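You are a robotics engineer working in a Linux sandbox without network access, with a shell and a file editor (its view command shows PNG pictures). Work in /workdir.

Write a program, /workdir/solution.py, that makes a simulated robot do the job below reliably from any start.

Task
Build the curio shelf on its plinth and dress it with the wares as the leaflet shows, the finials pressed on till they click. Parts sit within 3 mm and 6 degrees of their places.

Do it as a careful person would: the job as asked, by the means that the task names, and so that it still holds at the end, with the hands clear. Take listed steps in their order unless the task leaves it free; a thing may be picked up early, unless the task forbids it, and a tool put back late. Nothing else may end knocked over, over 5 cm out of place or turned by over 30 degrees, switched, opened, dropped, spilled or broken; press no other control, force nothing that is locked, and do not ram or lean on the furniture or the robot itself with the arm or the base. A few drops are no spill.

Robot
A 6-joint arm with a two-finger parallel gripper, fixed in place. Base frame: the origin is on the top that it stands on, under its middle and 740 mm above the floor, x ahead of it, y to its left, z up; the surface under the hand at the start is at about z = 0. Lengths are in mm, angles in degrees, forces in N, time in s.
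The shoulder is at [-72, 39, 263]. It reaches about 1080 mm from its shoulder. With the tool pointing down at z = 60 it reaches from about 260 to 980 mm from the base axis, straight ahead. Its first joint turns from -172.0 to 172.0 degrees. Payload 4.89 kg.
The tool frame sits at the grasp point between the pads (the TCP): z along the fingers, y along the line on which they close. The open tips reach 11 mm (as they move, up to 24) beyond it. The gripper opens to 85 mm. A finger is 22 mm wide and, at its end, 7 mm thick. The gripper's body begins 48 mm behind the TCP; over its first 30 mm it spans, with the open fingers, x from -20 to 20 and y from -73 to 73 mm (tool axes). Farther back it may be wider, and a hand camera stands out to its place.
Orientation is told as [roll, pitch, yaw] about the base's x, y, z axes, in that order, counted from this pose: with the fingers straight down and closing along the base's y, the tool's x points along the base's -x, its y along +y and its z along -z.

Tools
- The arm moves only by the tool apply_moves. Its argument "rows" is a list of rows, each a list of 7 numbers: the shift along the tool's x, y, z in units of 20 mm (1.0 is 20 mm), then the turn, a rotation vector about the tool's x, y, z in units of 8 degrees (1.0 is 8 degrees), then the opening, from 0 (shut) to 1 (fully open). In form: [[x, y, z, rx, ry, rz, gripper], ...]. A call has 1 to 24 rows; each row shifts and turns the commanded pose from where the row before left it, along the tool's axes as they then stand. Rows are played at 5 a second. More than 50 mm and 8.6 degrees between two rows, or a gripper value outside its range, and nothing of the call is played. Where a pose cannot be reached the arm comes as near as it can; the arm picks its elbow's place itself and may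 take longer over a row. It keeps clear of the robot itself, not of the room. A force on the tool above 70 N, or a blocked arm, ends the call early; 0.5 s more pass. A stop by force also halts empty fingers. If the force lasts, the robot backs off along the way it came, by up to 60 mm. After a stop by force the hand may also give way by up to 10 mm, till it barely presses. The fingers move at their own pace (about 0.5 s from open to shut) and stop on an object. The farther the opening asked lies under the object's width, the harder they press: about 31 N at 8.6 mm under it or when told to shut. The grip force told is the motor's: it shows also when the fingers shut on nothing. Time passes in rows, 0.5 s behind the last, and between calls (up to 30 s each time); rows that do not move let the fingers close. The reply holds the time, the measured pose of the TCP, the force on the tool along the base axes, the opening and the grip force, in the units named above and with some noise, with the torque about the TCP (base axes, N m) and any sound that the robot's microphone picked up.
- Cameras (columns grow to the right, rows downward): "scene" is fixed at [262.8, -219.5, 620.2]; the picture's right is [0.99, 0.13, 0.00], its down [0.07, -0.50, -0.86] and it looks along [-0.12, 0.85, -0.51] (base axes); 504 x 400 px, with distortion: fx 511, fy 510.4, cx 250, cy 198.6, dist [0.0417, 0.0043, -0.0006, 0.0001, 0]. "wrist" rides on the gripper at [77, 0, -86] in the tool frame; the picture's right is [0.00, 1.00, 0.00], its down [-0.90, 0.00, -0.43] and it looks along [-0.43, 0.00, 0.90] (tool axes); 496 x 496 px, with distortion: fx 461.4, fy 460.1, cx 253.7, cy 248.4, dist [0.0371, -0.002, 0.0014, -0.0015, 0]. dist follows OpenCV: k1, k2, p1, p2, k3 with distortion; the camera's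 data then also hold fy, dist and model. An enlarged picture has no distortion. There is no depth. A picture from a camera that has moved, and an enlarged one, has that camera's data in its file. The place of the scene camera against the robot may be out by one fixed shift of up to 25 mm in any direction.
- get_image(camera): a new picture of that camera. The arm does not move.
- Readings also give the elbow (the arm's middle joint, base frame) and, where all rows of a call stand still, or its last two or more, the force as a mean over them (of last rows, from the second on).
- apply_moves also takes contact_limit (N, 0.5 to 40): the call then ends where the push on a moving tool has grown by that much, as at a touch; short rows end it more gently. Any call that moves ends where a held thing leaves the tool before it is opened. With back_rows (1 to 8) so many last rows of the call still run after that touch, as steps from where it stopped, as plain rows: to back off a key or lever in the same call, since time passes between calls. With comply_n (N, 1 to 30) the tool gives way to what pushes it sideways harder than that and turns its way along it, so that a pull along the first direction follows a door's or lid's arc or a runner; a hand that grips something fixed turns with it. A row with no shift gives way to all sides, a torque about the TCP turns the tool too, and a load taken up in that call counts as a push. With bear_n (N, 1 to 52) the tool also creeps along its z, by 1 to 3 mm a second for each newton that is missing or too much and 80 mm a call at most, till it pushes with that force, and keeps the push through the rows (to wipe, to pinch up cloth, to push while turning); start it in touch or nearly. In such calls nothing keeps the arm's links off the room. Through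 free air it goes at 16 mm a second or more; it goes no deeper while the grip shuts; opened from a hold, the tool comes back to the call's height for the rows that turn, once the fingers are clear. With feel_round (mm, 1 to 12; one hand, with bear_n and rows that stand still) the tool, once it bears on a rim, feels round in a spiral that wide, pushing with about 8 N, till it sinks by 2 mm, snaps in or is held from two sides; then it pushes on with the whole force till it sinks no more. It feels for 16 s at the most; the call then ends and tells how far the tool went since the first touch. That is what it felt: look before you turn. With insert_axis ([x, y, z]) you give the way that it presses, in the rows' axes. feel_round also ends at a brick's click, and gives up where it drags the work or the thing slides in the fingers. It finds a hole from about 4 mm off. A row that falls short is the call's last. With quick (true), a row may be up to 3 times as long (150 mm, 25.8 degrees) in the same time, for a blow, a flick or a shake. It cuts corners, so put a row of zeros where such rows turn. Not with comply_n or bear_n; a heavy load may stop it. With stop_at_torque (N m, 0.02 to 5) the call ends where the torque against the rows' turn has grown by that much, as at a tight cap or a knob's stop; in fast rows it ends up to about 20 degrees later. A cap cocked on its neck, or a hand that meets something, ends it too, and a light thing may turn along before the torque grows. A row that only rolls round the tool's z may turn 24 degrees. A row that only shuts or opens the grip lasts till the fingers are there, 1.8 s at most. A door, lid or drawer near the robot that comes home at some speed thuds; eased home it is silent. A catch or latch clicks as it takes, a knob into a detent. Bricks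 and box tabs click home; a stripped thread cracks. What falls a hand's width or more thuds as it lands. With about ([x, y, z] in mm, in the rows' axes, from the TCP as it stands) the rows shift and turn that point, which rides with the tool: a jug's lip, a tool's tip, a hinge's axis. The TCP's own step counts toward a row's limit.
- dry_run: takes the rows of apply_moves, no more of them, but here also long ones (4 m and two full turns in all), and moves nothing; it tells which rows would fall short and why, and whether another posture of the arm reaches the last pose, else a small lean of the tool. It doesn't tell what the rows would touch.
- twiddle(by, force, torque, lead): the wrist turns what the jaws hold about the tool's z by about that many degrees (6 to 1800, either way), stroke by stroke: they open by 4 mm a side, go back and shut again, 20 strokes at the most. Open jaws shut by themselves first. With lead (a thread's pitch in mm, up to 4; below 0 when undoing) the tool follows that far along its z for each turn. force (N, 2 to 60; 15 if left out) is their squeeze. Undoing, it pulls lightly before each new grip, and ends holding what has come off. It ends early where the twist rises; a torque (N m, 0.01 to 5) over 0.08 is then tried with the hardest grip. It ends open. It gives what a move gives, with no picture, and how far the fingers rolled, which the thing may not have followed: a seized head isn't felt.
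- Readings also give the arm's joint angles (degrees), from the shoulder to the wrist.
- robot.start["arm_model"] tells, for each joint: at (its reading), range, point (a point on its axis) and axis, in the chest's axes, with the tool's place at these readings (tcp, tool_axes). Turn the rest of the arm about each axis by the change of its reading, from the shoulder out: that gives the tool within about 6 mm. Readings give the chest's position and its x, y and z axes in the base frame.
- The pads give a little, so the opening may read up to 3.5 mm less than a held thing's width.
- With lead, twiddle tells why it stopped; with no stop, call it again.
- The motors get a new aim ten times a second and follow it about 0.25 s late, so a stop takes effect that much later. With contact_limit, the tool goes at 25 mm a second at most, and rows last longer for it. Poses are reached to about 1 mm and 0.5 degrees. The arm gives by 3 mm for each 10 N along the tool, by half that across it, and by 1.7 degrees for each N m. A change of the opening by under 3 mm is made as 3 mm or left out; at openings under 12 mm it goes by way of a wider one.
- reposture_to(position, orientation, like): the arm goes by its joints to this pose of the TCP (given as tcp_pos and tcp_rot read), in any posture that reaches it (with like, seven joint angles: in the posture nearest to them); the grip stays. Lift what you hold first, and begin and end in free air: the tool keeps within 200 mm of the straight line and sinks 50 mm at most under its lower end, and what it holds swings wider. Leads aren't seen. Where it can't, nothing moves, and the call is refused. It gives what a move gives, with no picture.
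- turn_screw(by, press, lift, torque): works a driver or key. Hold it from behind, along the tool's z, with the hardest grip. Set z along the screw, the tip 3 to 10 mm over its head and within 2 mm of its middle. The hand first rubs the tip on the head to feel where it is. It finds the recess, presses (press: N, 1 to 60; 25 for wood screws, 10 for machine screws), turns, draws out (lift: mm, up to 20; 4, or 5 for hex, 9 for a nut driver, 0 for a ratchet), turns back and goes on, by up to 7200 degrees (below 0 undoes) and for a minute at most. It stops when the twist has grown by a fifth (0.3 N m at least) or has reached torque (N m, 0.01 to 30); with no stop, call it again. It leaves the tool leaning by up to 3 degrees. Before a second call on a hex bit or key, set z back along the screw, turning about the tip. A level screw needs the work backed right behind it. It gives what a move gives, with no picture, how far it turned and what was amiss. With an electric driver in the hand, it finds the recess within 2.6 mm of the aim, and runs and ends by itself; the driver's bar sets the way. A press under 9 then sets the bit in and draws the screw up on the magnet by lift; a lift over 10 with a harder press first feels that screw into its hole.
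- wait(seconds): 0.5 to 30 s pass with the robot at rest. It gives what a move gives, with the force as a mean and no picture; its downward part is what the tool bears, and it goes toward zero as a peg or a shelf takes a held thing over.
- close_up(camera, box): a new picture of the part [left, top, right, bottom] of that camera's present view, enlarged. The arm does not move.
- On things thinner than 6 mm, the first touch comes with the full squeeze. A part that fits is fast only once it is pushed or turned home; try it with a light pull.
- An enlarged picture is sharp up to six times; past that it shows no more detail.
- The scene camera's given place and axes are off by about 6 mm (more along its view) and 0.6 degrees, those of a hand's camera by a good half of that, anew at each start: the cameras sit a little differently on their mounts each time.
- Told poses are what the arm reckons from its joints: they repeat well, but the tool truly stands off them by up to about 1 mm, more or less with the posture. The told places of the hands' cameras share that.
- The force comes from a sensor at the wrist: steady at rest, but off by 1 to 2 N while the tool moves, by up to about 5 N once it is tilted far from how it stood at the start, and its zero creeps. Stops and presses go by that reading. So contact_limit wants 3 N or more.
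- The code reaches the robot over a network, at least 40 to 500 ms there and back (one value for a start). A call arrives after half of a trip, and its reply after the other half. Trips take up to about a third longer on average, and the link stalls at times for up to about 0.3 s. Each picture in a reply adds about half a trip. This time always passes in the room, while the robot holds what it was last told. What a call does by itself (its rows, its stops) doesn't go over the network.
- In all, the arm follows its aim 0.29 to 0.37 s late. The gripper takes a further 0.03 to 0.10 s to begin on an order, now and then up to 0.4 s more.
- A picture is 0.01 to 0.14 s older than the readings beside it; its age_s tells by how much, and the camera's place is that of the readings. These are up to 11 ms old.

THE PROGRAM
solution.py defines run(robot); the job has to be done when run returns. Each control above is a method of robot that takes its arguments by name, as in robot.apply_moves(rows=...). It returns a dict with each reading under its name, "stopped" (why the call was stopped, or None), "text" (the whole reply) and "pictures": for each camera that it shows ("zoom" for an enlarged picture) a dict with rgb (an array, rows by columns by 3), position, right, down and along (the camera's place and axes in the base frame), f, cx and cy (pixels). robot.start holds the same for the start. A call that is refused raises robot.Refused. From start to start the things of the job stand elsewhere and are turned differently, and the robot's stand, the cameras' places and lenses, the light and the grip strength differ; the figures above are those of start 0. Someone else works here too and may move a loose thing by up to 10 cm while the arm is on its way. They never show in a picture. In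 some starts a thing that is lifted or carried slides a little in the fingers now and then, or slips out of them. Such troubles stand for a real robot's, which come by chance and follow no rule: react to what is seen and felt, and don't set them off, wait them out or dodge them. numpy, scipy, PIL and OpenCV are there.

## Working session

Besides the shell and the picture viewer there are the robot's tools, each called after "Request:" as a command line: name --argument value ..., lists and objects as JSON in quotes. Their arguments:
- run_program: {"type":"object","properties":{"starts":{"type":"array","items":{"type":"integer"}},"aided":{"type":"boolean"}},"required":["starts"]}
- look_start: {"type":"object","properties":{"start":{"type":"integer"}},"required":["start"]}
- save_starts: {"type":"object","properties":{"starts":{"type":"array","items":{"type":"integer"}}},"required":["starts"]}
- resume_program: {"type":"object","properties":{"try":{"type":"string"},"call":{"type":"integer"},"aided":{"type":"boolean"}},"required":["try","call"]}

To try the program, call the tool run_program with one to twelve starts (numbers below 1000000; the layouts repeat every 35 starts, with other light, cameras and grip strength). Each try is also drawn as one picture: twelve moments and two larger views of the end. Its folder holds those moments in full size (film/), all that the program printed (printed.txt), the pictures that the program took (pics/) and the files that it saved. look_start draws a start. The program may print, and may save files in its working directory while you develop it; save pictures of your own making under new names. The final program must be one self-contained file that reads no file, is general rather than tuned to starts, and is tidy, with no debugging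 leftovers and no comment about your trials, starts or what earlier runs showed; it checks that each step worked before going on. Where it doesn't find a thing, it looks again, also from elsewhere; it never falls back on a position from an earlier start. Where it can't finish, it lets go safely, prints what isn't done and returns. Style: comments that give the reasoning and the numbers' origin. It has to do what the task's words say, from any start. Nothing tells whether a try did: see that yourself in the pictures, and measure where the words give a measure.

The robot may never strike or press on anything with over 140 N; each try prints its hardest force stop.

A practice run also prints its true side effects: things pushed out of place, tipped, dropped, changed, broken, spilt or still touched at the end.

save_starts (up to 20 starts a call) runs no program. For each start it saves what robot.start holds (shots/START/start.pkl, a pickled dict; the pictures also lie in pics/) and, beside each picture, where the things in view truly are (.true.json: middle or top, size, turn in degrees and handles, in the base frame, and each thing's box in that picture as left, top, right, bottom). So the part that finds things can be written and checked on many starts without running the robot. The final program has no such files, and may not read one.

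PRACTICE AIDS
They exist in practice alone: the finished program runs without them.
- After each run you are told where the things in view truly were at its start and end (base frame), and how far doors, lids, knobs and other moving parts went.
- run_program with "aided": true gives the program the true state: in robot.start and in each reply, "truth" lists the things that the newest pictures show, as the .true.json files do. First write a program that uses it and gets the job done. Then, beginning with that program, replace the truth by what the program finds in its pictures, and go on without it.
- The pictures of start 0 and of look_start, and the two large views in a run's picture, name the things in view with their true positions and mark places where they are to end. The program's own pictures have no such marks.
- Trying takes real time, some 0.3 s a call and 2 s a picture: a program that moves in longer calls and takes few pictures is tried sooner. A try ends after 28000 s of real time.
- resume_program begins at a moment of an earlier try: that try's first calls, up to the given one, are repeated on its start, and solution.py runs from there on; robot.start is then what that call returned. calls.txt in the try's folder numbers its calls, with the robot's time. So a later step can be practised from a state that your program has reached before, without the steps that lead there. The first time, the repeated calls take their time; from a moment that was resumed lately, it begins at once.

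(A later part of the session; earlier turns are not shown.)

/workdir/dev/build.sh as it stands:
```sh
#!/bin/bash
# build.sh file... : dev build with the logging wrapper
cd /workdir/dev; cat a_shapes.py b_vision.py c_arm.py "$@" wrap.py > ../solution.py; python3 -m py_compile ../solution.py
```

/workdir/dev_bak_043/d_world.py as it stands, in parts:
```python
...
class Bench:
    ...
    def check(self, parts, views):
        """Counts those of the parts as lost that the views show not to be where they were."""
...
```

```bash
cd /workdir/runs; awk '{print}' 075_start311/calls.txt | sed -n 265,330p | awk '{printf "%s %s %s; ",$1,$2,$4}'; ls 075_start311/pics | wc -l; ls 075_start311/pics | sed -n 1,6p
```

```text
265 473.7 apply_moves; 266 473.9 get_image; 267 475.3 apply_moves; 268 478.8 apply_moves; 269 479.0 get_image; 270 480.9 apply_moves; 271 483.2 apply_moves; 272 484.6 apply_moves; 273 487.7 apply_moves; 274 487.9 dry_run; 275 493.2 apply_moves; 276 493.4 get_image; 277 493.7 dry_run; 278 498.0 apply_moves; 279 498.2 get_image; 280 498.5 dry_run; 281 502.6 apply_moves; 282 502.8 get_image; 283 503.1 dry_run; 284 507.4 apply_moves; 285 507.6 get_image; 286 516.4 dry_run; 287 518.9 apply_moves; 288 519.1 close_up; 289 519.4 dry_run; 290 523.7 apply_moves; 291 523.9 close_up; 292 524.2 dry_run; 293 528.3 apply_moves; 294 528.5 close_up; 295 528.8 dry_run; 296 532.9 apply_moves; 297 533.0 close_up; 298 541.1 dry_run; 299 547.0 apply_moves; 300 551.2 apply_moves; 301 551.5 get_image; 302 552.9 apply_moves; 303 556.4 apply_moves; 304 556.6 get_image; 305 558.4 apply_moves; 306 561.1 apply_moves; 307 561.3 get_image; 308 561.7 dry_run; 309 567.4 apply_moves; 310 569.5 apply_moves; 311 569.6 get_image; 312 572.0 apply_moves; 313 572.2 get_image; 314 574.0 apply_moves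; 315 574.2 get_image; 316 575.7 apply_moves; 317 577.2 apply_moves; 318 578.6 apply_moves; 319 580.1 apply_moves; 320 581.6 apply_moves; 321 583.0 apply_moves; 322 584.5 apply_moves; 323 586.0 apply_moves; 324 587.5 apply_moves; 325 588.9 apply_moves; 326 590.4 apply_moves; 327 591.9 apply_moves; 328 593.4 apply_moves; 329 595.0 apply_moves; 330 597.3 apply_moves; 408
000_scene.json
000_scene.png
000_wrist.json
000_wrist.png
001_wrist.json
001_wrist.png
```

```bash
cd /workdir/dev; ./build.sh d_world.py e_job.py; tail -3 ../solution.py
```

```text
        S=pickle.loads(zlib.decompress(base64.b64decode(RESUME))); s.survey=lambda: restore(s,S)
Job.__init__=_job_init
RESUME=None
```

Request:
run_program --starts '[301,302,311,312,313,314,315,316,317,318,319,320]' --aided true

```text
start 301: the program ran to its end; ended at 1646 s after 1011 calls; force stops 0; side effects: none; picture: runs/076_start301/film.png
truly, at the start (base frame, mm): shelf plinth middle [393.0, -250.0, 11.0], turned -6.0 degrees; medium upright middle [449.0, 123.0, 48.0], turned -41.0 degrees; medium upright middle [498.0, 81.0, 48.0], turned -41.0 degrees; tallest upright middle [401.0, 164.0, 73.0], turned -41.0 degrees; short upright middle [522.0, 60.0, 38.0], turned -41.0 degrees; tall upright middle [425.0, 143.0, 63.0], turned -41.0 degrees; short upright middle [474.0, 102.0, 38.0], turned -41.0 degrees; long shelf board middle [751.0, -280.0, 5.0], turned -42.0 degrees; short shelf board middle [912.0, -250.0, 5.0], turned 123.0 degrees; top shelf board middle [645.0, -56.0, 9.0], turned -48.0 degrees; show cup middle [308.0, -27.0, 14.0], turned 14.0 degrees; show cup middle [311.0, 110.0, 14.0], turned -114.0 degrees; show cup middle [609.0, -225.0, 14.0], turned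 143.0 degrees; bud vase middle [476.0, -86.0, 40.0], turned -72.0 degrees; show teapot middle [671.0, -361.0, 25.0], turned -109.0 degrees; show teapot lid middle [771.0, -477.0, 14.0], turned -15.0 degrees
truly, at the end (base frame, mm): shelf plinth middle [393.0, -250.0, 11.0], turned -6.0 degrees; medium upright middle [274.0, -239.0, 52.0], turned 174.0 degrees; medium upright middle [393.0, -251.0, 52.0], turned -6.0 degrees; tallest upright middle [513.0, -262.0, 77.0], turned -5.0 degrees; short upright middle [444.0, -257.0, 162.0], turned -6.0 degrees; tall upright middle [301.0, -241.0, 137.0], turned -6.0 degrees; short upright middle [417.0, -254.0, 112.0], turned 175.0 degrees; long shelf board middle [345.0, -246.0, 87.0], turned -6.0 degrees; short shelf board middle [465.0, -258.0, 137.0], turned -5.0 degrees; top shelf board middle [373.0, -249.0, 191.0], turned -6.0 degrees; show cup middle [333.0, -245.0, 33.0], turned -13.0 degrees; show cup middle [350.0, -247.0, 103.0], turned -141.0 degrees; show cup middle [480.0, -260.0, 153.0], turned -10.0 degrees; bud vase middle [455.0, -257.0, 59.0], turned -74.0 degrees; show teapot middle [366.0, -249.0, 214.0], turned -6.0 degrees; show teapot lid middle [373.0, -249.0, 243.0], turned -35.0 degrees
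Trying again: the lower short upright slipped out of the fingers.
Trying again: the fingers didn't close on the right finial as they should.
Trying again: the right finial doesn't go into its place.
Trying again: the right finial slipped out of the fingers.
The shelf is built and dressed.
calls 1012 real 1802 cpu 315

start 302: the program ran to its end; ended at 1473 s after 732 calls; force stops 0; side effects: none; picture: runs/076_start302/film.png
truly, at the start (base frame, mm): shelf plinth middle [249.0, -610.0, 11.0], turned -92.0 degrees; medium upright middle [386.0, -338.0, 48.0], turned -93.0 degrees; medium upright middle [383.0, -402.0, 48.0], turned -93.0 degrees; tallest upright middle [389.0, -274.0, 73.0], turned -93.0 degrees; short upright middle [382.0, -434.0, 38.0], turned -93.0 degrees; tall upright middle [388.0, -306.0, 63.0], turned -93.0 degrees; short upright middle [385.0, -370.0, 38.0], turned -93.0 degrees; long shelf board middle [327.0, -864.0, 5.0], turned -86.0 degrees; short shelf board middle [450.0, -800.0, 5.0], turned -90.0 degrees; top shelf board middle [399.0, -602.0, 9.0], turned 105.0 degrees; show cup middle [252.0, -328.0, 14.0], turned -90.0 degrees; show cup middle [56.0, -417.0, 14.0], turned 146.0 degrees; show cup middle [492.0, -288.0, 14.0], turned 62.0 degrees; bud vase middle [206.0, -417.0, 40.0], turned 82.0 degrees; show teapot middle [211.0, -896.0, 25.0], turned -127.0 degrees; show teapot lid middle [150.0, -570.0, 14.0], turned -155.0 degrees
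truly, at the end (base frame, mm): shelf plinth middle [249.0, -610.0, 11.0], turned -92.0 degrees; medium upright middle [252.0, -490.0, 52.0], turned 88.0 degrees; medium upright middle [249.0, -610.0, 52.0], turned -92.0 degrees; tallest upright middle [245.0, -730.0, 77.0], turned -92.0 degrees; short upright middle [247.0, -661.0, 162.0], turned -92.0 degrees; tall upright middle [251.0, -518.0, 137.0], turned -92.0 degrees; long shelf board middle [250.0, -562.0, 87.0], turned -92.0 degrees; short shelf board middle [246.0, -682.0, 137.0], turned -92.0 degrees; top shelf board middle [249.0, -590.0, 191.0], turned 88.0 degrees; show cup middle [251.0, -567.0, 103.0], turned 136.0 degrees; show cup middle [246.0, -698.0, 153.0], turned -9.0 degrees; show teapot middle [249.0, -583.0, 214.0], turned -92.0 degrees; show teapot lid middle [248.0, -590.0, 243.0], turned 172.0 degrees; brass finial middle [252.0, -500.0, 204.0], turned -165.0 degrees; brass finial middle [247.0, -680.0, 204.0], turned -155.0 degrees; upright holder middle [386.0, -354.0, 9.0], turned -93.0 degrees
The shelf is built and dressed.
calls 733 real 1591 cpu 243

start 311: the program ran to its end; ended at 1341 s after 749 calls; force stops 0; side effects: none; picture: runs/076_start311/film.png
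truly, at the start (base frame, mm): shelf plinth middle [499.0, -104.0, 11.0], turned 130.0 degrees; medium upright middle [468.0, 115.0, 48.0], turned -43.0 degrees; medium upright middle [515.0, 72.0, 48.0], turned -43.0 degrees; tallest upright middle [421.0, 159.0, 73.0], turned -43.0 degrees; short upright middle [539.0, 50.0, 38.0], turned -43.0 degrees; tall upright middle [444.0, 137.0, 63.0], turned -43.0 degrees; long shelf board middle [778.0, -264.0, 5.0], turned -49.0 degrees; short shelf board middle [813.0, -177.0, 5.0], turned -45.0 degrees; top shelf board middle [627.0, -80.0, 9.0], turned -47.0 degrees; show cup middle [349.0, -123.0, 14.0], turned 134.0 degrees; show cup middle [515.0, 226.0, 14.0], turned -83.0 degrees; show cup middle [394.0, -211.0, 14.0], turned 149.0 degrees; bud vase middle [227.0, -121.0, 40.0], turned 5.0 degrees; show teapot middle [763.0, -434.0, 25.0], turned -51.0 degrees; show teapot lid middle [525.0, -366.0, 14.0], turned 63.0 degrees; brass finial middle [656.0, -256.0, 8.0], turned -154.0 degrees
truly, at the end (base frame, mm): shelf plinth middle [499.0, -104.0, 11.0], turned 130.0 degrees; medium upright middle [578.0, -195.0, 52.0], turned 131.0 degrees; medium upright middle [499.0, -104.0, 52.0], turned -50.0 degrees; tallest upright middle [422.0, -14.0, 77.0], turned -49.0 degrees; short upright middle [466.0, -65.0, 162.0], turned -49.0 degrees; tall upright middle [559.0, -174.0, 137.0], turned -49.0 degrees; short upright middle [484.0, -86.0, 112.0], turned -49.0 degrees; long shelf board middle [531.0, -141.0, 87.0], turned 131.0 degrees; short shelf board middle [452.0, -49.0, 137.0], turned 131.0 degrees; top shelf board middle [513.0, -120.0, 191.0], turned -49.0 degrees; show cup middle [538.0, -150.0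, 33.0], turned 145.0 degrees; show cup middle [528.0, -138.0, 103.0], turned -132.0 degrees; show cup middle [443.0, -38.0, 153.0], turned 156.0 degrees; bud vase middle [459.0, -57.0, 59.0], turned -21.0 degrees; show teapot middle [517.0, -125.0, 214.0], turned 131.0 degrees; show teapot lid middle [513.0, -119.0, 243.0], turned 66.0 degrees
The shelf is built and dressed.
calls 750 real 1521 cpu 213

start 312: the program ran to its end; ended at 1536 s after 757 calls; force stops 0; side effects: none; picture: runs/076_start312/film.png
truly, at the start (base frame, mm): shelf plinth middle [122.0, -517.0, 11.0], turned 11.0 degrees; medium upright middle [362.0, -314.0, 48.0], turned -85.0 degrees; medium upright middle [368.0, -378.0, 48.0], turned -85.0 degrees; tallest upright middle [357.0, -251.0, 73.0], turned -85.0 degrees; short upright middle [371.0, -410.0, 38.0], turned -85.0 degrees; tall upright middle [360.0, -282.0, 63.0], turned -85.0 degrees; short upright middle [365.0, -346.0, 38.0], turned -85.0 degrees; long shelf board middle [130.0, -777.0, 5.0], turned 4.0 degrees; short shelf board middle [371.0, -803.0, 5.0], turned -92.0 degrees; top shelf board middle [420.0, -598.0, 9.0], turned -95.0 degrees; show cup middle [44.0, -374.0, 14.0], turned -165.0 degrees; show cup middle [231.0, -328.0, 14.0], turned 93.0 degrees; bud vase middle [172.0, -249.0, 40.0], turned 20.0 degrees; show teapot middle [270.0, -913.0, 25.0], turned -130.0 degrees; show teapot lid middle [304.0, -691.0, 14.0], turned -25.0 degrees; brass finial middle [178.0, -687.0, 8.0], turned -120.0 degrees
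truly, at the end (base frame, mm): shelf plinth middle [122.0, -517.0, 11.0], turned 11.0 degrees; medium upright middle [4.0, -539.0, 52.0], turned 11.0 degrees; medium upright middle [122.0, -517.0, 52.0], turned -169.0 degrees; tallest upright middle [240.0, -495.0, 77.0], turned -169.0 degrees; short upright middle [172.0, -507.0, 162.0], turned -170.0 degrees; tall upright middle [31.0, -533.0, 137.0], turned -169.0 degrees; short upright middle [145.0, -512.0, 112.0], turned -169.0 degrees; long shelf board middle [75.0, -525.0, 87.0], turned 11.0 degrees; short shelf board middle [193.0, -503.0, 137.0], turned 10.0 degrees; top shelf board middle [102.0, -520.0, 191.0], turned -170.0 degrees; show cup middle [63.0, -527.0, 33.0], turned -115.0 degrees; show cup middle [79.0, -525.0, 103.0], turned 25.0 degrees; show cup middle [208.0, -501.0, 153.0], turned 148.0 degrees; bud vase middle [183.0, -505.0, 59.0], turned -49.0 degrees; show teapot middle [96.0, -521.0, 214.0], turned 11.0 degrees; show teapot lid middle [103.0, -521.0, 243.0], turned -45.0 degrees
Trying again: the long board slipped out of the fingers.
The shelf is built and dressed.
calls 758 real 1545 cpu 206

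start 313: the program ran to its end; ended at 1300 s after 723 calls; force stops 0; side effects: none; picture: runs/076_start313/film.png
truly, at the start (base frame, mm): shelf plinth middle [488.0, -120.0, 11.0], turned -35.0 degrees; medium upright middle [414.0, 144.0, 48.0], turned -54.0 degrees; medium upright middle [452.0, 93.0, 48.0], turned -54.0 degrees; tallest upright middle [376.0, 196.0, 73.0], turned -54.0 degrees; short upright middle [471.0, 67.0, 38.0], turned -54.0 degrees; tall upright middle [395.0, 170.0, 63.0], turned -54.0 degrees; short upright middle [433.0, 119.0, 38.0], turned -54.0 degrees; long shelf board middle [776.0, -312.0, 5.0], turned -13.0 degrees; short shelf board middle [813.0, -177.0, 5.0], turned -45.0 degrees; top shelf board middle [621.0, -40.0, 9.0], turned -41.0 degrees; show cup middle [306.0, -182.0, 14.0], turned -112.0 degrees; show cup middle [224.0, -61.0, 14.0], turned 10.0 degrees; show cup middle [417.0, -321.0, 14.0], turned -77.0 degrees; bud vase middle [467.0, 225.0, 40.0], turned -38.0 degrees; show teapot middle [548.0, -495.0, 25.0], turned 144.0 degrees; show teapot lid middle [422.0, -222.0, 14.0], turned 117.0 degrees
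truly, at the end (base frame, mm): shelf plinth middle [488.0, -120.0, 11.0], turned -35.0 degrees; medium upright middle [389.0, -52.0, 52.0], turned 145.0 degrees; medium upright middle [488.0, -120.0, 52.0], turned -35.0 degrees; tallest upright middle [587.0, -188.0, 77.0], turned -35.0 degrees; short upright middle [531.0, -150.0, 162.0], turned -34.0 degrees; tall upright middle [412.0, -68.0, 137.0], turned -34.0 degrees; short upright middle [508.0, -133.0, 112.0], turned -35.0 degrees; long shelf board middle [449.0, -93.0, 87.0], turned -34.0 degrees; short shelf board middle [548.0, -161.0, 137.0], turned -34.0 degrees; top shelf board middle [472.0, -109.0, 191.0], turned -35.0 degrees; show cup middle [440.0, -85.0, 33.0], turned -69.0 degrees; show cup middle [452.0, -95.0, 103.0], turned 20.0 degrees; show cup middle [560.0, -170.0, 153.0], turned -91.0 degrees; bud vase middle [539.0, -155.0, 59.0], turned -78.0 degrees; show teapot middle [466.0, -105.0, 214.0], turned -34.0 degrees; show teapot lid middle [472.0, -109.0, 243.0], turned 141.0 degrees
The shelf is built and dressed.
calls 724 real 1401 cpu 195

start 314: the program ran to its end; ended at 1424 s after 776 calls; force stops 0; side effects: none; picture: runs/076_start314/film.png
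truly, at the start (base frame, mm): shelf plinth middle [269.0, -558.0, 11.0], turned -86.0 degrees; medium upright middle [411.0, -278.0, 48.0], turned -79.0 degrees; medium upright middle [423.0, -341.0, 48.0], turned -79.0 degrees; tallest upright middle [399.0, -216.0, 73.0], turned -79.0 degrees; short upright middle [429.0, -373.0, 38.0], turned -79.0 degrees; tall upright middle [405.0, -247.0, 63.0], turned -79.0 degrees; short upright middle [417.0, -310.0, 38.0], turned -79.0 degrees; long shelf board middle [370.0, -775.0, 5.0], turned -92.0 degrees; short shelf board middle [450.0, -750.0, 5.0], turned -90.0 degrees; top shelf board middle [390.0, -527.0, 9.0], turned -85.0 degrees; show cup middle [221.0, -339.0, 14.0], turned -133.0 degrees; show cup middle [316.0, -250.0, 14.0], turned -98.0 degrees; show cup middle [208.0, -246.0, 14.0], turned -163.0 degrees; bud vase middle [87.0, -473.0, 40.0], turned 174.0 degrees; show teapot middle [180.0, -789.0, 25.0], turned 104.0 degrees; show teapot lid middle [297.0, -843.0, 14.0], turned -112.0 degrees
truly, at the end (base frame, mm): shelf plinth middle [269.0, -558.0, 11.0], turned -86.0 degrees; medium upright middle [261.0, -438.0, 52.0], turned 94.0 degrees; tallest upright middle [277.0, -677.0, 77.0], turned -86.0 degrees; short upright middle [273.0, -609.0, 162.0], turned -86.0 degrees; tall upright middle [263.0, -466.0, 137.0], turned -86.0 degrees; long shelf board middle [266.0, -509.0, 87.0], turned -86.0 degrees; short shelf board middle [274.0, -630.0, 137.0], turned -86.0 degrees; top shelf board middle [268.0, -537.0, 191.0], turned -86.0 degrees; show cup middle [275.0, -646.0, 153.0], turned -130.0 degrees; show teapot middle [268.0, -532.0, 214.0], turned -86.0 degrees; show teapot lid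 middle [267.0, -538.0, 243.0], turned -111.0 degrees; brass finial middle [274.0, -627.0, 204.0], turned -129.0 degrees; brass finial middle [261.0, -447.0, 204.0], turned -100.0 degrees
Trying again: the left finial slipped out of the fingers.
The shelf is built and dressed.
calls 777 real 1613 cpu 239

start 315: the program ran to its end; ended at 2120 s after 1158 calls; force stops 0; side effects: none; picture: runs/076_start315/film.png
truly, at the start (base frame, mm): shelf plinth middle [241.0, 595.0, 11.0], turned 47.0 degrees; medium upright middle [-28.0, 507.0, 48.0], turned 56.0 degrees; medium upright middle [8.0, 560.0, 48.0], turned 56.0 degrees; tallest upright middle [-64.0, 454.0, 73.0], turned 56.0 degrees; short upright middle [26.0, 587.0, 38.0], turned 56.0 degrees; tall upright middle [-46.0, 480.0, 63.0], turned 56.0 degrees; short upright middle [-10.0, 533.0, 38.0], turned 56.0 degrees; long shelf board middle [415.0, 858.0, 5.0], turned -127.0 degrees; short shelf board middle [263.0, 869.0, 5.0], turned 47.0 degrees; top shelf board middle [108.0, 731.0, 9.0], turned 46.0 degrees; show cup middle [-202.0, 488.0, 14.0], turned -48.0 degrees; show cup middle [-120.0, 569.0, 14.0], turned -108.0 degrees; show cup middle [127.0, 413.0, 14.0], turned 82.0 degrees; bud vase middle [344.0, 562.0, 40.0], turned 63.0 degrees; show teapot middle [522.0, 726.0, 25.0], turned -107.0 degrees; show teapot lid middle [479.0, 804.0, 14.0], turned -39.0 degrees
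truly, at the end (base frame, mm): shelf plinth middle [241.0, 595.0, 11.0], turned 47.0 degrees; medium upright middle [160.0, 507.0, 52.0], turned -133.0 degrees; medium upright middle [241.0, 595.0, 52.0], turned 47.0 degrees; tallest upright middle [322.0, 683.0, 77.0], turned 47.0 degrees; short upright middle [275.0, 633.0, 162.0], turned 47.0 degrees; tall upright middle [178.0, 528.0, 137.0], turned 47.0 degrees; short upright middle [257.0, 613.0, 112.0], turned 47.0 degrees; long shelf board middle [208.0, 560.0, 87.0], turned 47.0 degrees; short shelf board middle [290.0, 649.0, 137.0], turned 47.0 degrees; top shelf board middle [226.0, 580.0, 191.0], turned 47.0 degrees; show cup middle [201.0, 552.0, 33.0], turned -100.0 degrees; show cup middle [211.0, 562.0, 103.0], turned 10.0 degrees; show cup middle [299.0, 660.0, 153.0], turned 90.0 degrees; bud vase middle [283.0, 641.0, 59.0], turned 66.0 degrees; show teapot middle [223.0, 575.0, 214.0], turned 47.0 degrees; show teapot lid middle [228.0, 580.0, 243.0], turned -36.0 degrees
Trying again: the white cup isn't where it was.
Trying again: the right finial slipped out of the fingers.
Trying again: the right finial slipped out of the fingers.
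Trying again: the right finial slipped out of the fingers.
Not in place: lid.
calls 1159 real 2052 cpu 445

start 316: the program ran to its end; ended at 1391 s after 793 calls; force stops 0; side effects: none; picture: runs/076_start316/film.png
truly, at the start (base frame, mm): shelf plinth middle [64.0, -612.0, 11.0], turned 173.0 degrees; medium upright middle [416.0, -305.0, 48.0], turned -103.0 degrees; medium upright middle [402.0, -368.0, 48.0], turned -103.0 degrees; tallest upright middle [430.0, -243.0, 73.0], turned -103.0 degrees; short upright middle [395.0, -399.0, 38.0], turned -103.0 degrees; tall upright middle [423.0, -274.0, 63.0], turned -103.0 degrees; short upright middle [409.0, -336.0, 38.0], turned -103.0 degrees; long shelf board middle [383.0, -828.0, 5.0], turned -86.0 degrees; short shelf board middle [518.0, -882.0, 5.0], turned -32.0 degrees; top shelf board middle [417.0, -596.0, 9.0], turned -97.0 degrees; show cup middle [251.0, -465.0, 14.0], turned -96.0 degrees; show cup middle [269.0, -363.0, 14.0], turned 163.0 degrees; show cup middle [34.0, -464.0, 14.0], turned -30.0 degrees; bud vase middle [303.0, -248.0, 40.0], turned 119.0 degrees; show teapot middle [231.0, -784.0, 25.0], turned 157.0 degrees; show teapot lid middle [307.0, -695.0, 14.0], turned 132.0 degrees
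truly, at the end (base frame, mm): shelf plinth middle [64.0, -612.0, 11.0], turned 173.0 degrees; medium upright middle [183.0, -626.0, 52.0], turned 173.0 degrees; medium upright middle [63.0, -613.0, 52.0], turned 174.0 degrees; tallest upright middle [-55.0, -598.0, 77.0], turned -7.0 degrees; short upright middle [12.0, -606.0, 162.0], turned 173.0 degrees; tall upright middle [154.0, -623.0, 137.0], turned -7.0 degrees; short upright middle [40.0, -610.0, 112.0], turned 173.0 degrees; long shelf board middle [111.0, -618.0, 87.0], turned 173.0 degrees; short shelf board middle [-9.0, -604.0, 137.0], turned 173.0 degrees; top shelf board middle [83.0, -615.0, 191.0], turned 173.0 degrees; show cup middle [122.0, -619.0, 33.0], turned -42.0 degrees; show cup middle [107.0, -618.0, 103.0], turned -142.0 degrees; show cup middle [-23.0, -602.0, 153.0], turned 7.0 degrees; bud vase middle [2.0, -605.0, 59.0], turned 28.0 degrees; show teapot middle [89.0, -615.0, 214.0], turned 173.0 degrees; show teapot lid middle [83.0, -616.0, 243.0], turned 88.0 degrees
Trying again: the long board slipped out of the fingers.
Trying again: the blue cup doesn't seem to sit well.
The shelf is built and dressed.
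calls 794 real 1660 cpu 248

start 317: the program ran to its end; ended at 1806 s after 987 calls; force stops 0; side effects: none; picture: runs/076_start317/film.png
truly, at the start (base frame, mm): shelf plinth middle [131.0, -632.0, 11.0], turned 167.0 degrees; medium upright middle [358.0, -271.0, 48.0], turned -97.0 degrees; medium upright middle [350.0, -334.0, 48.0], turned -97.0 degrees; tallest upright middle [366.0, -207.0, 73.0], turned -97.0 degrees; short upright middle [346.0, -366.0, 38.0], turned -97.0 degrees; tall upright middle [362.0, -239.0, 63.0], turned -97.0 degrees; short upright middle [354.0, -303.0, 38.0], turned -97.0 degrees; long shelf board middle [354.0, -831.0, 5.0], turned -89.0 degrees; short shelf board middle [450.0, -800.0, 5.0], turned -90.0 degrees; top shelf board middle [370.0, -594.0, 9.0], turned -73.0 degrees; show cup middle [162.0, -505.0, 14.0], turned 49.0 degrees; show cup middle [159.0, -368.0, 14.0], turned -140.0 degrees; show cup middle [253.0, -367.0, 14.0], turned 28.0 degrees; bud vase middle [207.0, -284.0, 40.0], turned 124.0 degrees; show teapot middle [204.0, -842.0, 25.0], turned -139.0 degrees; show teapot lid middle [258.0, -932.0, 14.0], turned 13.0 degrees
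truly, at the end (base frame, mm): shelf plinth middle [131.0, -632.0, 11.0], turned 167.0 degrees; medium upright middle [248.0, -660.0, 52.0], turned 167.0 degrees; medium upright middle [130.0, -632.0, 52.0], turned -13.0 degrees; tallest upright middle [14.0, -605.0, 77.0], turned 167.0 degrees; short upright middle [80.0, -622.0, 162.0], turned -13.0 degrees; tall upright middle [220.0, -654.0, 137.0], turned -13.0 degrees; short upright middle [107.0, -627.0, 112.0], turned -13.0 degrees; long shelf board middle [177.0, -643.0, 87.0], turned 167.0 degrees; short shelf board middle [60.0, -616.0, 137.0], turned 167.0 degrees; top shelf board middle [150.0, -638.0, 191.0], turned -13.0 degrees; show cup middle [189.0, -646.0, 33.0], turned 93.0 degrees; show cup middle [173.0, -642.0, 103.0], turned -73.0 degrees; show cup middle [45.0, -613.0, 153.0], turned 92.0 degrees; bud vase middle [71.0, -617.0, 59.0], turned 69.0 degrees; show teapot middle [156.0, -639.0, 214.0], turned 167.0 degrees; show teapot lid middle [150.0, -637.0, 243.0], turned -67.0 degrees
Trying again: the right finial slipped out of the fingers.
Trying again: the left finial slipped out of the fingers.
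Trying again: the teapot slipped out of the fingers.
Trying again: the lid doesn't seem to sit well.
The shelf is built and dressed.
calls 988 real 1959 cpu 427

start 318: the program ran to its end; ended at 1371 s after 788 calls; force stops 0; side effects: none; picture: runs/076_start318/film.png
truly, at the start (base frame, mm): shelf plinth middle [508.0, -184.0, 11.0], turned -50.0 degrees; medium upright middle [406.0, 109.0, 48.0], turned -44.0 degrees; medium upright middle [452.0, 64.0, 48.0], turned -44.0 degrees; tallest upright middle [360.0, 153.0, 73.0], turned -44.0 degrees; short upright middle [475.0, 42.0, 38.0], turned -44.0 degrees; tall upright middle [383.0, 131.0, 63.0], turned -44.0 degrees; short upright middle [429.0, 87.0, 38.0], turned -44.0 degrees; long shelf board middle [753.0, -239.0, 5.0], turned -44.0 degrees; short shelf board middle [906.0, -218.0, 5.0], turned 153.0 degrees; top shelf board middle [623.0, -47.0, 9.0], turned -51.0 degrees; show cup middle [300.0, -58.0, 14.0], turned 57.0 degrees; show cup middle [365.0, -220.0, 14.0], turned 141.0 degrees; show cup middle [478.0, -327.0, 14.0], turned 121.0 degrees; bud vase middle [437.0, 203.0, 40.0], turned 152.0 degrees; show teapot middle [646.0, -396.0, 25.0], turned -147.0 degrees; show teapot lid middle [533.0, -374.0, 14.0], turned 148.0 degrees
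truly, at the end (base frame, mm): shelf plinth middle [508.0, -184.0, 11.0], turned -50.0 degrees; medium upright middle [508.0, -184.0, 52.0], turned -50.0 degrees; tallest upright middle [585.0, -276.0, 77.0], turned -50.0 degrees; short upright middle [542.0, -223.0, 162.0], turned -50.0 degrees; tall upright middle [450.0, -113.0, 137.0], turned -50.0 degrees; long shelf board middle [478.0, -147.0, 87.0], turned -50.0 degrees; short shelf board middle [555.0, -240.0, 137.0], turned -50.0 degrees; top shelf board middle [496.0, -168.0, 191.0], turned -50.0 degrees; show cup middle [481.0, -150.0, 103.0], turned -48.0 degrees; show cup middle [566.0, -251.0, 153.0], turned -149.0 degrees; bud vase middle [548.0, -232.0, 59.0], turned 100.0 degrees; show teapot middle [492.0, -164.0, 214.0], turned -51.0 degrees; show teapot lid middle [496.0, -169.0, 243.0], turned 170.0 degrees; brass finial middle [554.0, -238.0, 204.0], turned -28.0 degrees
Trying again: the blue cup isn't where it was.
The shelf is built and dressed.
calls 789 real 1572 cpu 223

start 319: the program ran to its end; ended at 1136 s after 713 calls; force stops 0; side effects: none; picture: runs/076_start319/film.png
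truly, at the start (base frame, mm): shelf plinth middle [162.0, -504.0, 11.0], turned -11.0 degrees; medium upright middle [384.0, -325.0, 48.0], turned -75.0 degrees; medium upright middle [401.0, -386.0, 48.0], turned -75.0 degrees; tallest upright middle [367.0, -263.0, 73.0], turned -75.0 degrees; short upright middle [410.0, -417.0, 38.0], turned -75.0 degrees; tall upright middle [376.0, -294.0, 63.0], turned -75.0 degrees; short upright middle [393.0, -356.0, 38.0], turned -75.0 degrees; long shelf board middle [317.0, -764.0, 5.0], turned -87.0 degrees; short shelf board middle [405.0, -817.0, 5.0], turned -84.0 degrees; top shelf board middle [431.0, -586.0, 9.0], turned -89.0 degrees; show cup middle [123.0, -620.0, 14.0], turned 103.0 degrees; show cup middle [200.0, -384.0, 14.0], turned -59.0 degrees; show cup middle [204.0, -643.0, 14.0], turned -59.0 degrees; bud vase middle [212.0, -296.0, 40.0], turned 68.0 degrees; show teapot middle [59.0, -768.0, 25.0], turned 59.0 degrees; show teapot lid middle [239.0, -874.0, 14.0], turned 171.0 degrees
truly, at the end (base frame, mm): shelf plinth middle [162.0, -504.0, 11.0], turned -11.0 degrees; medium upright middle [44.0, -482.0, 52.0], turned -11.0 degrees; medium upright middle [162.0, -504.0, 52.0], turned -11.0 degrees; tallest upright middle [280.0, -526.0, 77.0], turned -11.0 degrees; short upright middle [212.0, -514.0, 162.0], turned -11.0 degrees; tall upright middle [71.0, -487.0, 137.0], turned 169.0 degrees; short upright middle [185.0, -508.0, 112.0], turned -10.0 degrees; long shelf board middle [115.0, -495.0, 87.0], turned -11.0 degrees; short shelf board middle [233.0, -518.0, 137.0], turned -11.0 degrees; top shelf board middle [142.0, -501.0, 191.0], turned -11.0 degrees; show cup middle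 [103.0, -493.0, 33.0], turned 46.0 degrees; show cup middle [118.0, -496.0, 103.0], turned -147.0 degrees; show cup middle [247.0, -521.0, 153.0], turned 169.0 degrees; bud vase middle [222.0, -515.0, 59.0], turned 138.0 degrees; show teapot middle [136.0, -499.0, 214.0], turned -11.0 degrees; show teapot lid middle [142.0, -500.0, 243.0], turned 157.0 degrees
The shelf is built and dressed.
calls 714 real 1264 cpu 170

start 320: the program ran to its end; ended at 1556 s after 967 calls; force stops 0; side effects: none; picture: runs/076_start320/film.png
truly, at the start (base frame, mm): shelf plinth middle [592.0, -225.0, 11.0], turned -44.0 degrees; medium upright middle [518.0, 63.0, 48.0], turned -40.0 degrees; medium upright middle [567.0, 21.0, 48.0], turned -40.0 degrees; tallest upright middle [469.0, 104.0, 73.0], turned -40.0 degrees; short upright middle [592.0, 1.0, 38.0], turned -40.0 degrees; tall upright middle [494.0, 83.0, 63.0], turned -40.0 degrees; short upright middle [543.0, 42.0, 38.0], turned -40.0 degrees; long shelf board middle [862.0, -379.0, 5.0], turned -54.0 degrees; short shelf board middle [880.0, -252.0, 5.0], turned -40.0 degrees; top shelf board middle [715.0, -128.0, 9.0], turned -60.0 degrees; show cup middle [499.0, -303.0, 14.0], turned -34.0 degrees; show cup middle [425.0, -251.0, 14.0], turned 141.0 degrees; show cup middle [392.0, 19.0, 14.0], turned -11.0 degrees; bud vase middle [312.0, -108.0, 40.0], turned -116.0 degrees; show teapot middle [640.0, -441.0, 25.0], turned 10.0 degrees; show teapot lid middle [807.0, -539.0, 14.0], turned -172.0 degrees
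truly, at the end (base frame, mm): shelf plinth middle [592.0, -225.0, 11.0], turned -44.0 degrees; medium upright middle [506.0, -141.0, 52.0], turned 136.0 degrees; medium upright middle [593.0, -225.0, 52.0], turned -44.0 degrees; tallest upright middle [678.0, -309.0, 77.0], turned -44.0 degrees; short upright middle [630.0, -261.0, 162.0], turned -45.0 degrees; tall upright middle [526.0, -161.0, 137.0], turned -44.0 degrees; short upright middle [610.0, -241.0, 112.0], turned -44.0 degrees; long shelf board middle [558.0, -192.0, 87.0], turned -44.0 degrees; short shelf board middle [645.0, -276.0, 137.0], turned -45.0 degrees; top shelf board middle [578.0, -211.0, 191.0], turned -44.0 degrees; show cup middle [561.0, -194.0, 103.0], turned -42.0 degrees; show cup middle [655.0, -287.0, 153.0], turned -75.0 degrees; bud vase middle [637.0, -268.0, 59.0], turned 2.0 degrees; show teapot middle [573.0, -206.0, 214.0], turned -45.0 degrees; show teapot lid middle [578.0, -211.0, 243.0], turned -160.0 degrees; brass finial middle [513.0, -148.0, 204.0], turned -23.0 degrees
Trying again: the left medium upright doesn't seem to sit well.
Trying again: the long board slipped out of the fingers.
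Trying again: the long board slipped out of the fingers.
Trying again: the upper short upright slipped out of the fingers.
The shelf is built and dressed.
calls 968 real 1749 cpu 301
```

```bash
cd /workdir/dev; python3 ok3.py 076 | sed 's/brass finial@-\?[0-9]* MISSING;\?//g'; grep -n -E "==|DROP|TROUBLE|FOUND|UPSET|STOP|inspect|gap|check lid" ../runs/076_start315/trace.txt | cut -c1-230 | tail -62
```

```text
076_start301 worst 2.1  
076_start302 worst 1.7 
076_start311 worst 1.6 
076_start312 worst 1.2 
076_start313 worst 1.5  
076_start314 worst 1.2 
076_start315 worst 2.1  
076_start316 worst 1.8  
076_start317 worst 1.8  
076_start318 worst 2.3  
076_start319 worst 1.5  
076_start320 worst 1.3  
356:[585] == left finial put_home [363.82 471.71   0.29] [164.36 515.62 192.3 ] [  0.  90. -16.] [-0. 90.  6.]
360:[592]  gap 15.00 15 [-0.3  -0.08  1.13]
379:[629] == right finial put_aside [185.61 707.03   7.55] [373.56 476.31   7.5 ] [-0. 90. 71.] [ 0. 90. 13.]
383:[636]  gap 15.00 15 [0.04 0.41 0.56]
385:[638] DROP right finial stopped in row 9: the held thing left the tool; the commanded pose is now the measured one 0.00 [185.11 706.67  37.57]
386:[638] TROUBLE the right finial slipped out of the fingers 
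429:[663] FOUND right finial [180.51 708.6    7.81] [ 0.9  -0.44  0.02] 0.94
430:[663] == right finial put_aside [191.99 709.14   7.48] [354.07 464.13   7.49] [   0.   90. -113.] [ 1. 90.  9.]
434:[671]  gap 15.00 15 [ 0.49 -0.57  0.28]
437:[677] DROP right finial stopped in row 12: the held thing left the tool; the commanded pose is now the measured one 0.00 [352.97 463.82  52.53]
438:[677] TROUBLE the right finial slipped out of the fingers 
479:[702] FOUND right finial [339.26 430.95   7.87] [-1.   -0.01  0.  ] 0.95
480:[702] == right finial put_aside [349.54 436.11   7.5 ] [347.23 456.85   7.5 ] [-0. 90. 15.] [ -0.  90. -49.]
484:[709]  gap 15.00 15 [ 0.36 -0.5   0.36]
492:[721] == right finial put_aside [344.7  458.02   7.33] [347.34 445.35   0.  ] [-17.  58. -61.] [54. 83.  5.]
496:[728]  gap 15.00 15 [ 1.11 -0.54 -0.75]
498:[730] DROP right finial stopped in row 6: the held thing left the tool; the commanded pose is now the measured one 0.00 [344.94 457.23  27.85]
499:[730] TROUBLE the right finial slipped out of the fingers 
534:[755] FOUND right finial [348.32 453.7    7.78] [-0.95  0.32 -0.  ] 0.91
535:[755] == right finial put_aside [342.38 463.55   7.53] [347.34 445.35   0.  ] [  4.  54. -97.] [54. 89.  0.]
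539:[762]  gap 15.00 15 [ 2.33 -0.91  0.02]
547:[774] == right finial put_home [346.76 444.87  -0.06] [286.91 647.74 191.36] [-0. 90. -8.] [ 0. 90.  2.]
551:[781]  gap 15.00 15 [ 0.53 -0.55  0.06]
571:[832] == teapot put_home [519.65 722.    -0.19] [226.38 582.44 189.13] [  0.  90. 155.] [ 0. 90. 14.]
575:[840]  gap 62.60 63 [ 0.97 -1.1   0.08]
592:[862] == lid put_home [478.06 806.31   0.15] [226.54 581.74 230.19] [-0. 90. -0.] [-0. 90.  4.]
596:[869]  gap 12.90 12 [ 0.45 -0.43  0.26]
612:[900] inspect 2
627:[900]   check lid 1.12 0.46 1.0 146.49
628:[900] UPSET lid
661:[924] FOUND lid [226.86 581.87 244.66] [-0.01 -0.    1.  ] 0.96
662:[932] inspect 2
677:[932]   check lid 0.60 0.43 0.99571615 214.36
678:[932] UPSET lid
711:[956] FOUND lid [226.79 582.03 244.28] [-0.01 -0.01  1.  ] 0.97
712:[964] inspect 2
727:[964]   check lid 0.55 0.47 0.9991167 214.44
728:[964] UPSET lid
761:[988] FOUND lid [227.04 582.07 244.4 ] [-0.02 -0.    1.  ] 0.96
762:[996] inspect 2
777:[996]   check lid 1.39 0.45 1.0 146.95
778:[996] UPSET lid
811:[1020] FOUND lid [226.81 581.96 244.82] [-0.    0.01  1.  ] 0.96
812:[1028] inspect 2
827:[1028]   check lid 1.74 0.46 1.0 146.97
828:[1028] UPSET lid
861:[1052] FOUND lid [226.96 581.83 244.6 ] [-0.    0.01  1.  ] 0.97
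862:[1060] inspect 2
877:[1060]   check lid 1.33 0.51 0.9999886 214.89
878:[1060] UPSET lid
911:[1084] FOUND lid [226.97 582.05 244.63] [-0.01  0.01  1.  ] 0.96
912:[1092] inspect 2
927:[1092]   check lid 1.35 0.53 1.0 146.44
928:[1092] UPSET lid
961:[1116] FOUND lid [227.01 581.83 244.78] [-0.    0.01  1.  ] 0.96
962:[1124] inspect 2
977:[1124]   check lid 0.66 0.49 0.9991938 214.50
978:[1124] UPSET lid
1011:[1148] FOUND lid [226.91 581.8  244.76] [-0.01  0.01  1.  ] 0.96
1012:[1156] inspect 2
1027:[1156]   check lid 0.66 0.48 0.99624026 214.41
1028:[1156] UPSET lid
```

```bash
cd /workdir/dev; cat > t99.py <<'E'
import glob,re,collections,numpy as np,os
G=collections.Counter(); D=collections.Counter(); lid=[]; pot=[]; per=collections.Counter()
for d in sorted(glob.glob('../runs/0[4-7]*')):
    f=d+'/trace.txt'
    if not os.path.exists(f): continue
    t=open(f).read()
    for m in re.finditer(r'inspect \d\n((?:.*check.*\n)+)',t):
        for l in m[1].split('\n'):
            w=l.split()
            if len(w)>5 and w[2] in('lid','teapot') and float(w[-1])>100: (lid if w[2]=='lid' else pot).append(float(w[-3])); 
        break
    if 'DROP (test)' in t or 'table' not in t[:300]: continue
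    n=0
    for l in t.split('\n'):
        m=re.match(r'\[\d+\] == ([a-z ]+) put_',l)
        if m: G[m[1]]+=1
        m=re.match(r'\[\d+\] DROP ([a-z ]+?) (stopped|None)',l)
        if m: D[m[1]]+=1; n+=1
    per[n]+=1
for k in G: print(k,G[k],D[k],'%.1f%%'%(100*D[k]/G[k]))
print(sorted(per.items())); print(len(lid),np.sort(lid)[:15],np.sort(pot)[:10])
E
python3 t99.py; cat drops.py | head -30
```

```text
left medium upright 97 1 1.0%
middle medium upright 93 0 0.0%
tallest upright 97 1 1.0%
red cup 97 0 0.0%
vase 108 1 0.9%
long board 113 13 11.5%
tall upright 92 0 0.0%
white cup 99 0 0.0%
lower short upright 94 2 2.1%
short board 102 4 3.9%
upper short upright 90 1 1.1%
blue cup 93 0 0.0%
top board 103 4 3.9%
left finial 264 10 3.8%
right finial 246 12 4.9%
teapot 101 5 5.0%
lid 95 0 0.0%
[(0, 57), (1, 22), (2, 10), (3, 4)]
6 [0.46 0.5  0.51 0.53 0.53 0.54] [0.6  0.62 0.63 0.64 0.64 0.66 0.68 0.69 0.7  0.71]
from dv import *
import glob,re
for d in sorted(sum([glob.glob('/workdir/runs/%s*'%a) for a in sys.argv[1:]],[])):
    try: L=pickle.load(open(d+'/log.pkl','rb')); T=open(d+'/trace.txt').read().split('\n')
    except Exception: continue
    call=lambda l:int(l[1:l.index(']')])
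    ng=sum(' gap ' in l for l in T); n=0
    for i,l in enumerate(T):
        if ' gap ' in l: g=call(l)
        if 'DROP' in l:
            n+=1
            c=call(l); print(os.path.basename(d),l[l.index('DROP')+5:][:22],'dt %.1f'%(L[c][2]['t']-L[g][2]['t']),'from',np.round(L[g][2]['tcp_pos']),'at',l[l.rindex('['):],L[c][2].get('heard'), '| next',[x[x.index(']')+1:][:60] for x in T[i+2:] if '==' in x or 'TROUBLE' in x][:1])
    print('   ',os.path.basename(d),'grips',ng,'drops',n)
```

```bash
cd /workdir/dev; grep -v anyhow ../runs/076_start301/trace.txt | awk '/== right finial/{f=1} f' | grep -v -E "check |feel|shelf \[|bearer" | cut -c1-200 | head -120
```

```text
[626] == right finial put_home [ 511.52 -142.17   -0.  ] [ 461.84 -256.39  192.75] [-0. 90. -5.] [ -0.  90. -34.]
[629]  refit right finial [-0.84 -0.39 -0.08  0.   -0.01 -0.05] 0.44 0.84745514 80.08
[632]  refit right finial [ 7.65 -3.47  0.05  0.01  0.   -1.11] 0.48 0.6999653 75.71
[632]  at grip [ 8.16 -1.17 -0.51  0.2  -0.1  -0.1 ]
[634]  gap 22.90 15 [-0.72  0.78  0.59]
[635] TROUBLE the fingers didn't close on the right finial as they should 
[639]  refit right finial [-2.56 -1.95 -0.01 -0.   -0.   10.52] 0.58 0.7657269 79.96
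[639] == right finial put_home [ 515.85 -147.92   -0.04] [ 461.84 -256.39  192.75] [ -0.  90. -46.] [  0.  90. -34.]
[642]  refit right finial [ 0.37  0.73  0.04 -0.    0.01 -0.16] 0.48 0.79979306 80.20
[645]  refit right finial [ 0.64 -0.18  0.1  -0.    0.   -0.01] 0.50 0.74613696 76.32
[645]  at grip [ 1.11  0.54  0.52  0.2  -0.11  0.1 ]
[646]  gap 15.10 15 [-0.3   0.64  0.75]
[648]  held [ 4.87  1.07  2.76  0.58 -3.06  0.04] 0.63 0.9175399 32.77
[651]  held [ 0.05  0.08  0.03  0.01 -0.04  0.01] 0.61 0.92817825 32.73
[651]  miss [ 0.92  1.11 17.24  0.13  0.2  -0.  ]
[653]  held [ 0.01  0.14  0.01  0.02 -0.02  0.03] 0.68 0.94186956 31.45
[653]  miss [ 0.95  0.27  0.42  0.19 -0.31  0.  ]
[661]  down 10.85 [ -0.18  -0.21 -10.68   0.24   0.13   0.06] [0.   0.8  4.22] 6
[663]  held [-0.03  0.09 -0.02  0.01  0.    0.02] 0.60 0.9561455 31.45
[663]  miss [-0.33  0.05  7.83 -0.28  0.12 -0.  ]
[665]  held [ 0.08  0.04  0.04  0.01 -0.07  0.01] 0.73 0.9434097 30.15
[665]  miss [ 0.08  0.24 -0.26  0.24 -0.42  0.  ]
[673]  down 10.99 [  0.58   0.14 -10.87  -0.17  -0.05   0.05] [-0.45 -0.62  4.  ] 6
[675]  held [-0.04  0.03 -0.02  0.    0.02  0.01] 0.74 0.9703566 30.15
[675]  miss [-0.36  0.51  7.72  0.2   0.08 -0.  ]
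[677]  held [ 0.1   0.13  0.05  0.04 -0.1   0.02] 0.69 0.96682745 30.15
[677]  miss [ 0.24 -0.67 -0.3  -0.21 -0.58  0.  ]
[685]  down 10.74 [  0.97  -0.51 -10.9    0.29  -0.04   0.07] [ 0.51 -0.29  2.89] 6
[687]  held [-0.03  0.02 -0.02 -0.    0.01  0.01] 0.74 0.9883172 30.20
[687]  miss [ 1.13 -0.28  8.32 -0.24 -0.04 -0.  ]
[689]  held [-0.06  0.1  -0.02  0.02  0.03  0.02] 0.69 0.9748741 30.20
[689]  miss [ 0.04 -0.04 -0.07  0.25  0.    0.  ]
[697]  down 10.96 [ -0.03  -0.22 -10.97  -0.23  -0.1    0.06] [-0.11  0.11  4.67] 6
[699]  held [-0.01  0.    0.02  0.    0.02 -0.  ] 0.72 0.98509824 30.20
[699]  miss [-1.97  0.51  7.97  0.22 -0.08  0.  ]
[701]  held [ 0.02  0.06  0.02  0.01 -0.01  0.01] 0.74 0.979234 30.20
[701]  miss [-0.61  0.28 -0.19 -0.27 -0.14  0.  ]
[709]  down 10.75 [ -0.1   -0.7  -10.76   0.25  -0.09   0.02] [-0.08  0.2   3.15] 6
[711]  held [-0.03 -0.03  0.01 -0.01  0.04 -0.01] 0.76 0.98378694 30.15
[711]  miss [ 0.05  1.49  8.06 -0.28 -0.08  0.  ]
[713]  held [ 0.05 -0.04  0.04 -0.01 -0.02 -0.01] 0.69 0.9836194 30.15
[713]  miss [ 0.21  0.47 -0.08  0.2  -0.11  0.  ]
[721]  down 10.76 [  0.05  -0.59 -10.77  -0.23  -0.17   0.03] [-0.17  0.36  3.55] 6
[722] TROUBLE the right finial doesn't go into its place 
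[735] SHELF [ 0.18  1.23 -0.67  0.24 -0.02  0.31] 0.83 0.9203212 9770.45
[736]  held [ 0.18  0.19  0.17  0.05 -0.11  0.03] 0.84 0.99747556 30.15
[739]  held [ 0.05 -0.    0.02 -0.03 -0.04  0.  ] 0.89 0.9546576 31.48
[740] stop stopped in row 14: the force on the tool changed by as much as was asked; the commanded po [ 479.48 -439.04   28.76] [-0.3  0.9  0.5] 14.70
[740]  aside [ 0.99 -0.03 -3.42  0.07  0.08  0.07] [-0.3  0.9  0.5]
[743]  refit right finial [-0.29 -0.23 -0.04  0.   -0.    0.05] 0.65 0.99993914 80.21
[755] near right finial [ 487.6  -448.49   11.46] 4
[767] close right finial [ 488.6  -449.76    6.77] 4
[767] FOUND right finial [ 488.3  -449.51    7.38] [-0.14 -0.99 -0.  ] 0.96
[767] == right finial put_aside [ 496.03 -458.02    7.53] [ 477.26 -452.87    7.49] [ -0.  90. -11.] [ -0.  90. 100.]
[770]  refit right finial [ 0.15  0.01 -0.03 -0.08 -0.57 -0.  ] 0.96 1.0 77.13
[773]  refit right finial [-0.11 -0.05  0.02  0.05  0.35  0.  ] 1.00 0.99404955 76.13
[773]  at grip [-0.5  -0.33  0.96  0.1   0.2  -0.45]
[774]  gap 14.70 15 [-0.09  0.03  0.58]
[776]  held [-0.15 -0.23 -0.26 -0.15  0.05  0.03] 1.00 0.9739708 27.77
[779]  held [-0.01 -0.01 -0.   -0.01  0.03  0.  ] 1.00 0.9558014 29.55
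[780] stop stopped in row 16: the force on the tool changed by as much as was asked; the commanded po [ 492.98 -445.94   24.56] [-0.2  1.1  0.9] 14.70
[780]  aside [ 0.49 -0.43 -0.25  0.01 -0.09  0.14] [-0.2  1.1  0.9]
[783]  refit right finial [-0.71  0.14  0.62  0.07  0.47  0.  ] 0.92 1.0 77.12
[786]  refit right finial [ 0.06  0.01 -0.01  0.01  0.09 -0.  ] 0.82 0.99189013 102.62
[786]  refit teapot [-0.2   0.03  0.02 -0.01 -0.03  0.39] 0.81 0.99244756 190.51
[786] == right finial put_aside [ 477.58 -452.03    7.44] [ 487.95 -448.62    0.  ] [ 23. 130. -56.] [ 38. 117. 150.]
[789]  refit right finial [-0.43  0.26  1.23 -0.01 -0.01 -0.  ] 1.00 0.96849936 75.27
[792]  refit right finial [ 0.12  0.14 -0.01  0.03  0.31 -0.  ] 1.00 0.985518 74.52
[792]  at grip [-0.02 -0.06  0.28  0.24 -0.02 -0.14]
[793]  gap 14.70 15 [ 2.66  2.93 -2.51]
[795]  held [-0.07  0.03 -0.17 -0.08  0.02  0.02] 0.91 0.96450496 27.82
[799]  held [ 0.03  0.04  0.01  0.   -0.01 -0.01] 0.91 0.923661 27.82
[800] stop stopped in row 16: the force on the tool changed by as much as was asked; the commanded po [ 505.48 -451.24   27.16] [ 2.8  2.4 -1.1] 14.70
[800]  aside [-0.67  0.23  0.54 -0.14  0.1  -0.24] [ 2.8  2.4 -1.1]
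[803]  refit right finial [-0.33  0.31 -0.41 -0.01 -0.01 -0.8 ] 1.00 0.9931949 75.36
[807]  refit right finial [ 0.19  1.26 -0.11 -0.01  0.01 -0.02] 0.97 0.9998897 79.99
[807]  refit teapot [ 0.23  0.17  0.02 -0.02 -0.02  0.26] 0.82 0.9966674 210.24
[807] == right finial put_home [ 486.37 -448.76   -0.52] [ 462.18 -257.8   191.41] [-0. 90. 21.] [  0.  90. -34.]
[810]  refit right finial [-0.31 -0.08  0.2   0.01 -0.03  0.01] 1.00 0.9991759 80.20
[813]  refit right finial [-0.44  0.03  0.11  0.   -0.01  0.16] 1.00 0.96907014 76.23
[813]  at grip [ 0.63  0.53  0.62 -0.09  0.16  0.36]
[814]  gap 14.70 15 [-0.31  0.63  1.09]
[816]  held [ 0.36 -0.52 -0.09 -0.12 -0.24  0.07] 0.95 0.9369322 28.07
[818] stop stopped in row 5: the held thing left the tool; the commanded pose is now the measured one [ 485.38 -441.24  184.06] [-0.3  1.2  0.2] 0.00
[819] DROP right finial stopped in row 5: the held thing left the tool; the commanded pose is now the measured one 0.00 [ 486.65 -448.55  156.7 ]
[819] TROUBLE the right finial slipped out of the fingers 
[832] near right finial [ 486.62 -448.61  168.2 ] 4
[844] close right finial [ 440.4  -406.39    6.29] 4
[844] FOUND right finial [ 440.4  -406.61    7.88] [-0.82  0.57  0.  ] 0.94
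[844] == right finial put_aside [ 446.02 -396.57    7.5 ] [ 478.51 -442.05    7.5 ] [ 0. 90. 58.] [  0.  90. -24.]
[847]  refit right finial [ 0.13  0.22  0.55  0.54 -0.34 -0.  ] 0.92 0.9847223 107.46
[850]  refit right finial [-0.09  0.12  0.08  0.09 -0.02 -0.  ] 0.98 0.94705796 109.75
[850]  at grip [ 0.22  0.23  0.36 -0.1   0.03  0.11]
[851]  gap 14.70 15 [-0.09  0.22  1.01]
[853]  held [ 0.13  0.42 -0.29  0.24  0.29  0.11] 0.92 0.90796083 58.92
[856]  held [-0.1   0.12 -0.08  0.09  0.13  0.01] 0.99 0.9320254 61.76
[857] stop stopped in row 16: the force on the tool changed by as much as was asked; the commanded po [ 492.28 -452.54   24.96] [-0.1  0.2  1.5] 14.70
[857]  aside [-0.26 -0.5  -0.02 -0.06  0.31  0.09] [-0.1  0.2  1.5]
[860]  refit right finial [-1.02 -1.55 -0.02  0.12 -0.05  0.  ] 0.93 0.9941611 107.56
[863]  refit right finial [ 0.04 -0.   -0.12 -0.06  0.04 -0.  ] 0.78 1.0 108.42
[863]  refit teapot [ 0.13  0.09  0.   -0.02 -0.02  0.16] 0.83 0.9744957 189.55
[863] == right finial put_aside [ 477.35 -443.49    7.41] [ 487.95 -448.62    0.  ] [ 34. 101. 164.] [ 46. 122. -27.]
[867]  refit right finial [-0.23 -0.56  0.79  0.06 -0.02  0.  ] 0.98 0.972785 80.18
[870]  refit right finial [-0.01  0.02 -0.03  0.09 -0.03 -0.  ] 0.91 0.9691643 78.48
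[870]  at grip [ 0.11 -0.09 -0.34 -0.22  0.34 -0.03]
[871]  gap 14.70 15 [ 2.46  1.83 -0.94]
[873]  held [-0.21  0.3  -0.23  0.22  0.2   0.03] 0.87 0.9319294 34.69
[877]  held [ 0.03  0.09 -0.07  0.11  0.    0.02] 1.00 0.9339107 34.68
[878] stop stopped in row 16: the force on the tool changed by as much as was asked; the commanded po [ 507.18 -450.34   24.66] [ 3.5  3.6 -2. ] 14.70
[878]  aside [ 0.33 -0.08  0.45  0.25 -0.22  0.15] [ 3.5  3.6 -2. ]
[881]  refit right finial [ 0.59  0.82 -0.1  -0.01  0.    0.08] 0.98 0.99142647 80.13
[884]  refit right finial [ 0.99 -1.08 -0.14  0.01  0.01 -0.01] 0.93 1.0 80.05
[884]  refit teapot [-0.63 -0.33 -0.09 -0.04 -0.04 -0.03] 0.77 0.99638027 316.68
[884] == right finial put_home [ 486.44 -449.19   -0.24] [ 462.18 -257.8   191.41] [  0.  90. -40.] [  0.  90. -34.]
[887]  refit right finial [-0.12 -0.05  0.11 -0.01 -0.02  0.05] 1.00 0.9862703 80.13
[890]  refit right finial [-0.22  0.33  0.25 -0.01 -0.02 -0.06] 0.97 0.9796199 76.22
[890]  at grip [0.39 0.43 1.24 0.09 0.06 0.13]
[891]  gap 14.70 15 [-0.16  1.06  0.4 ]
[893]  held [-0.29 -0.58 -0.07 -0.25  0.    0.07] 0.97 0.92953944 30.69
[896]  held [ 0.11  0.08 -0.    0.03 -0.01 -0.02] 0.86 0.9039584 28.06
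```

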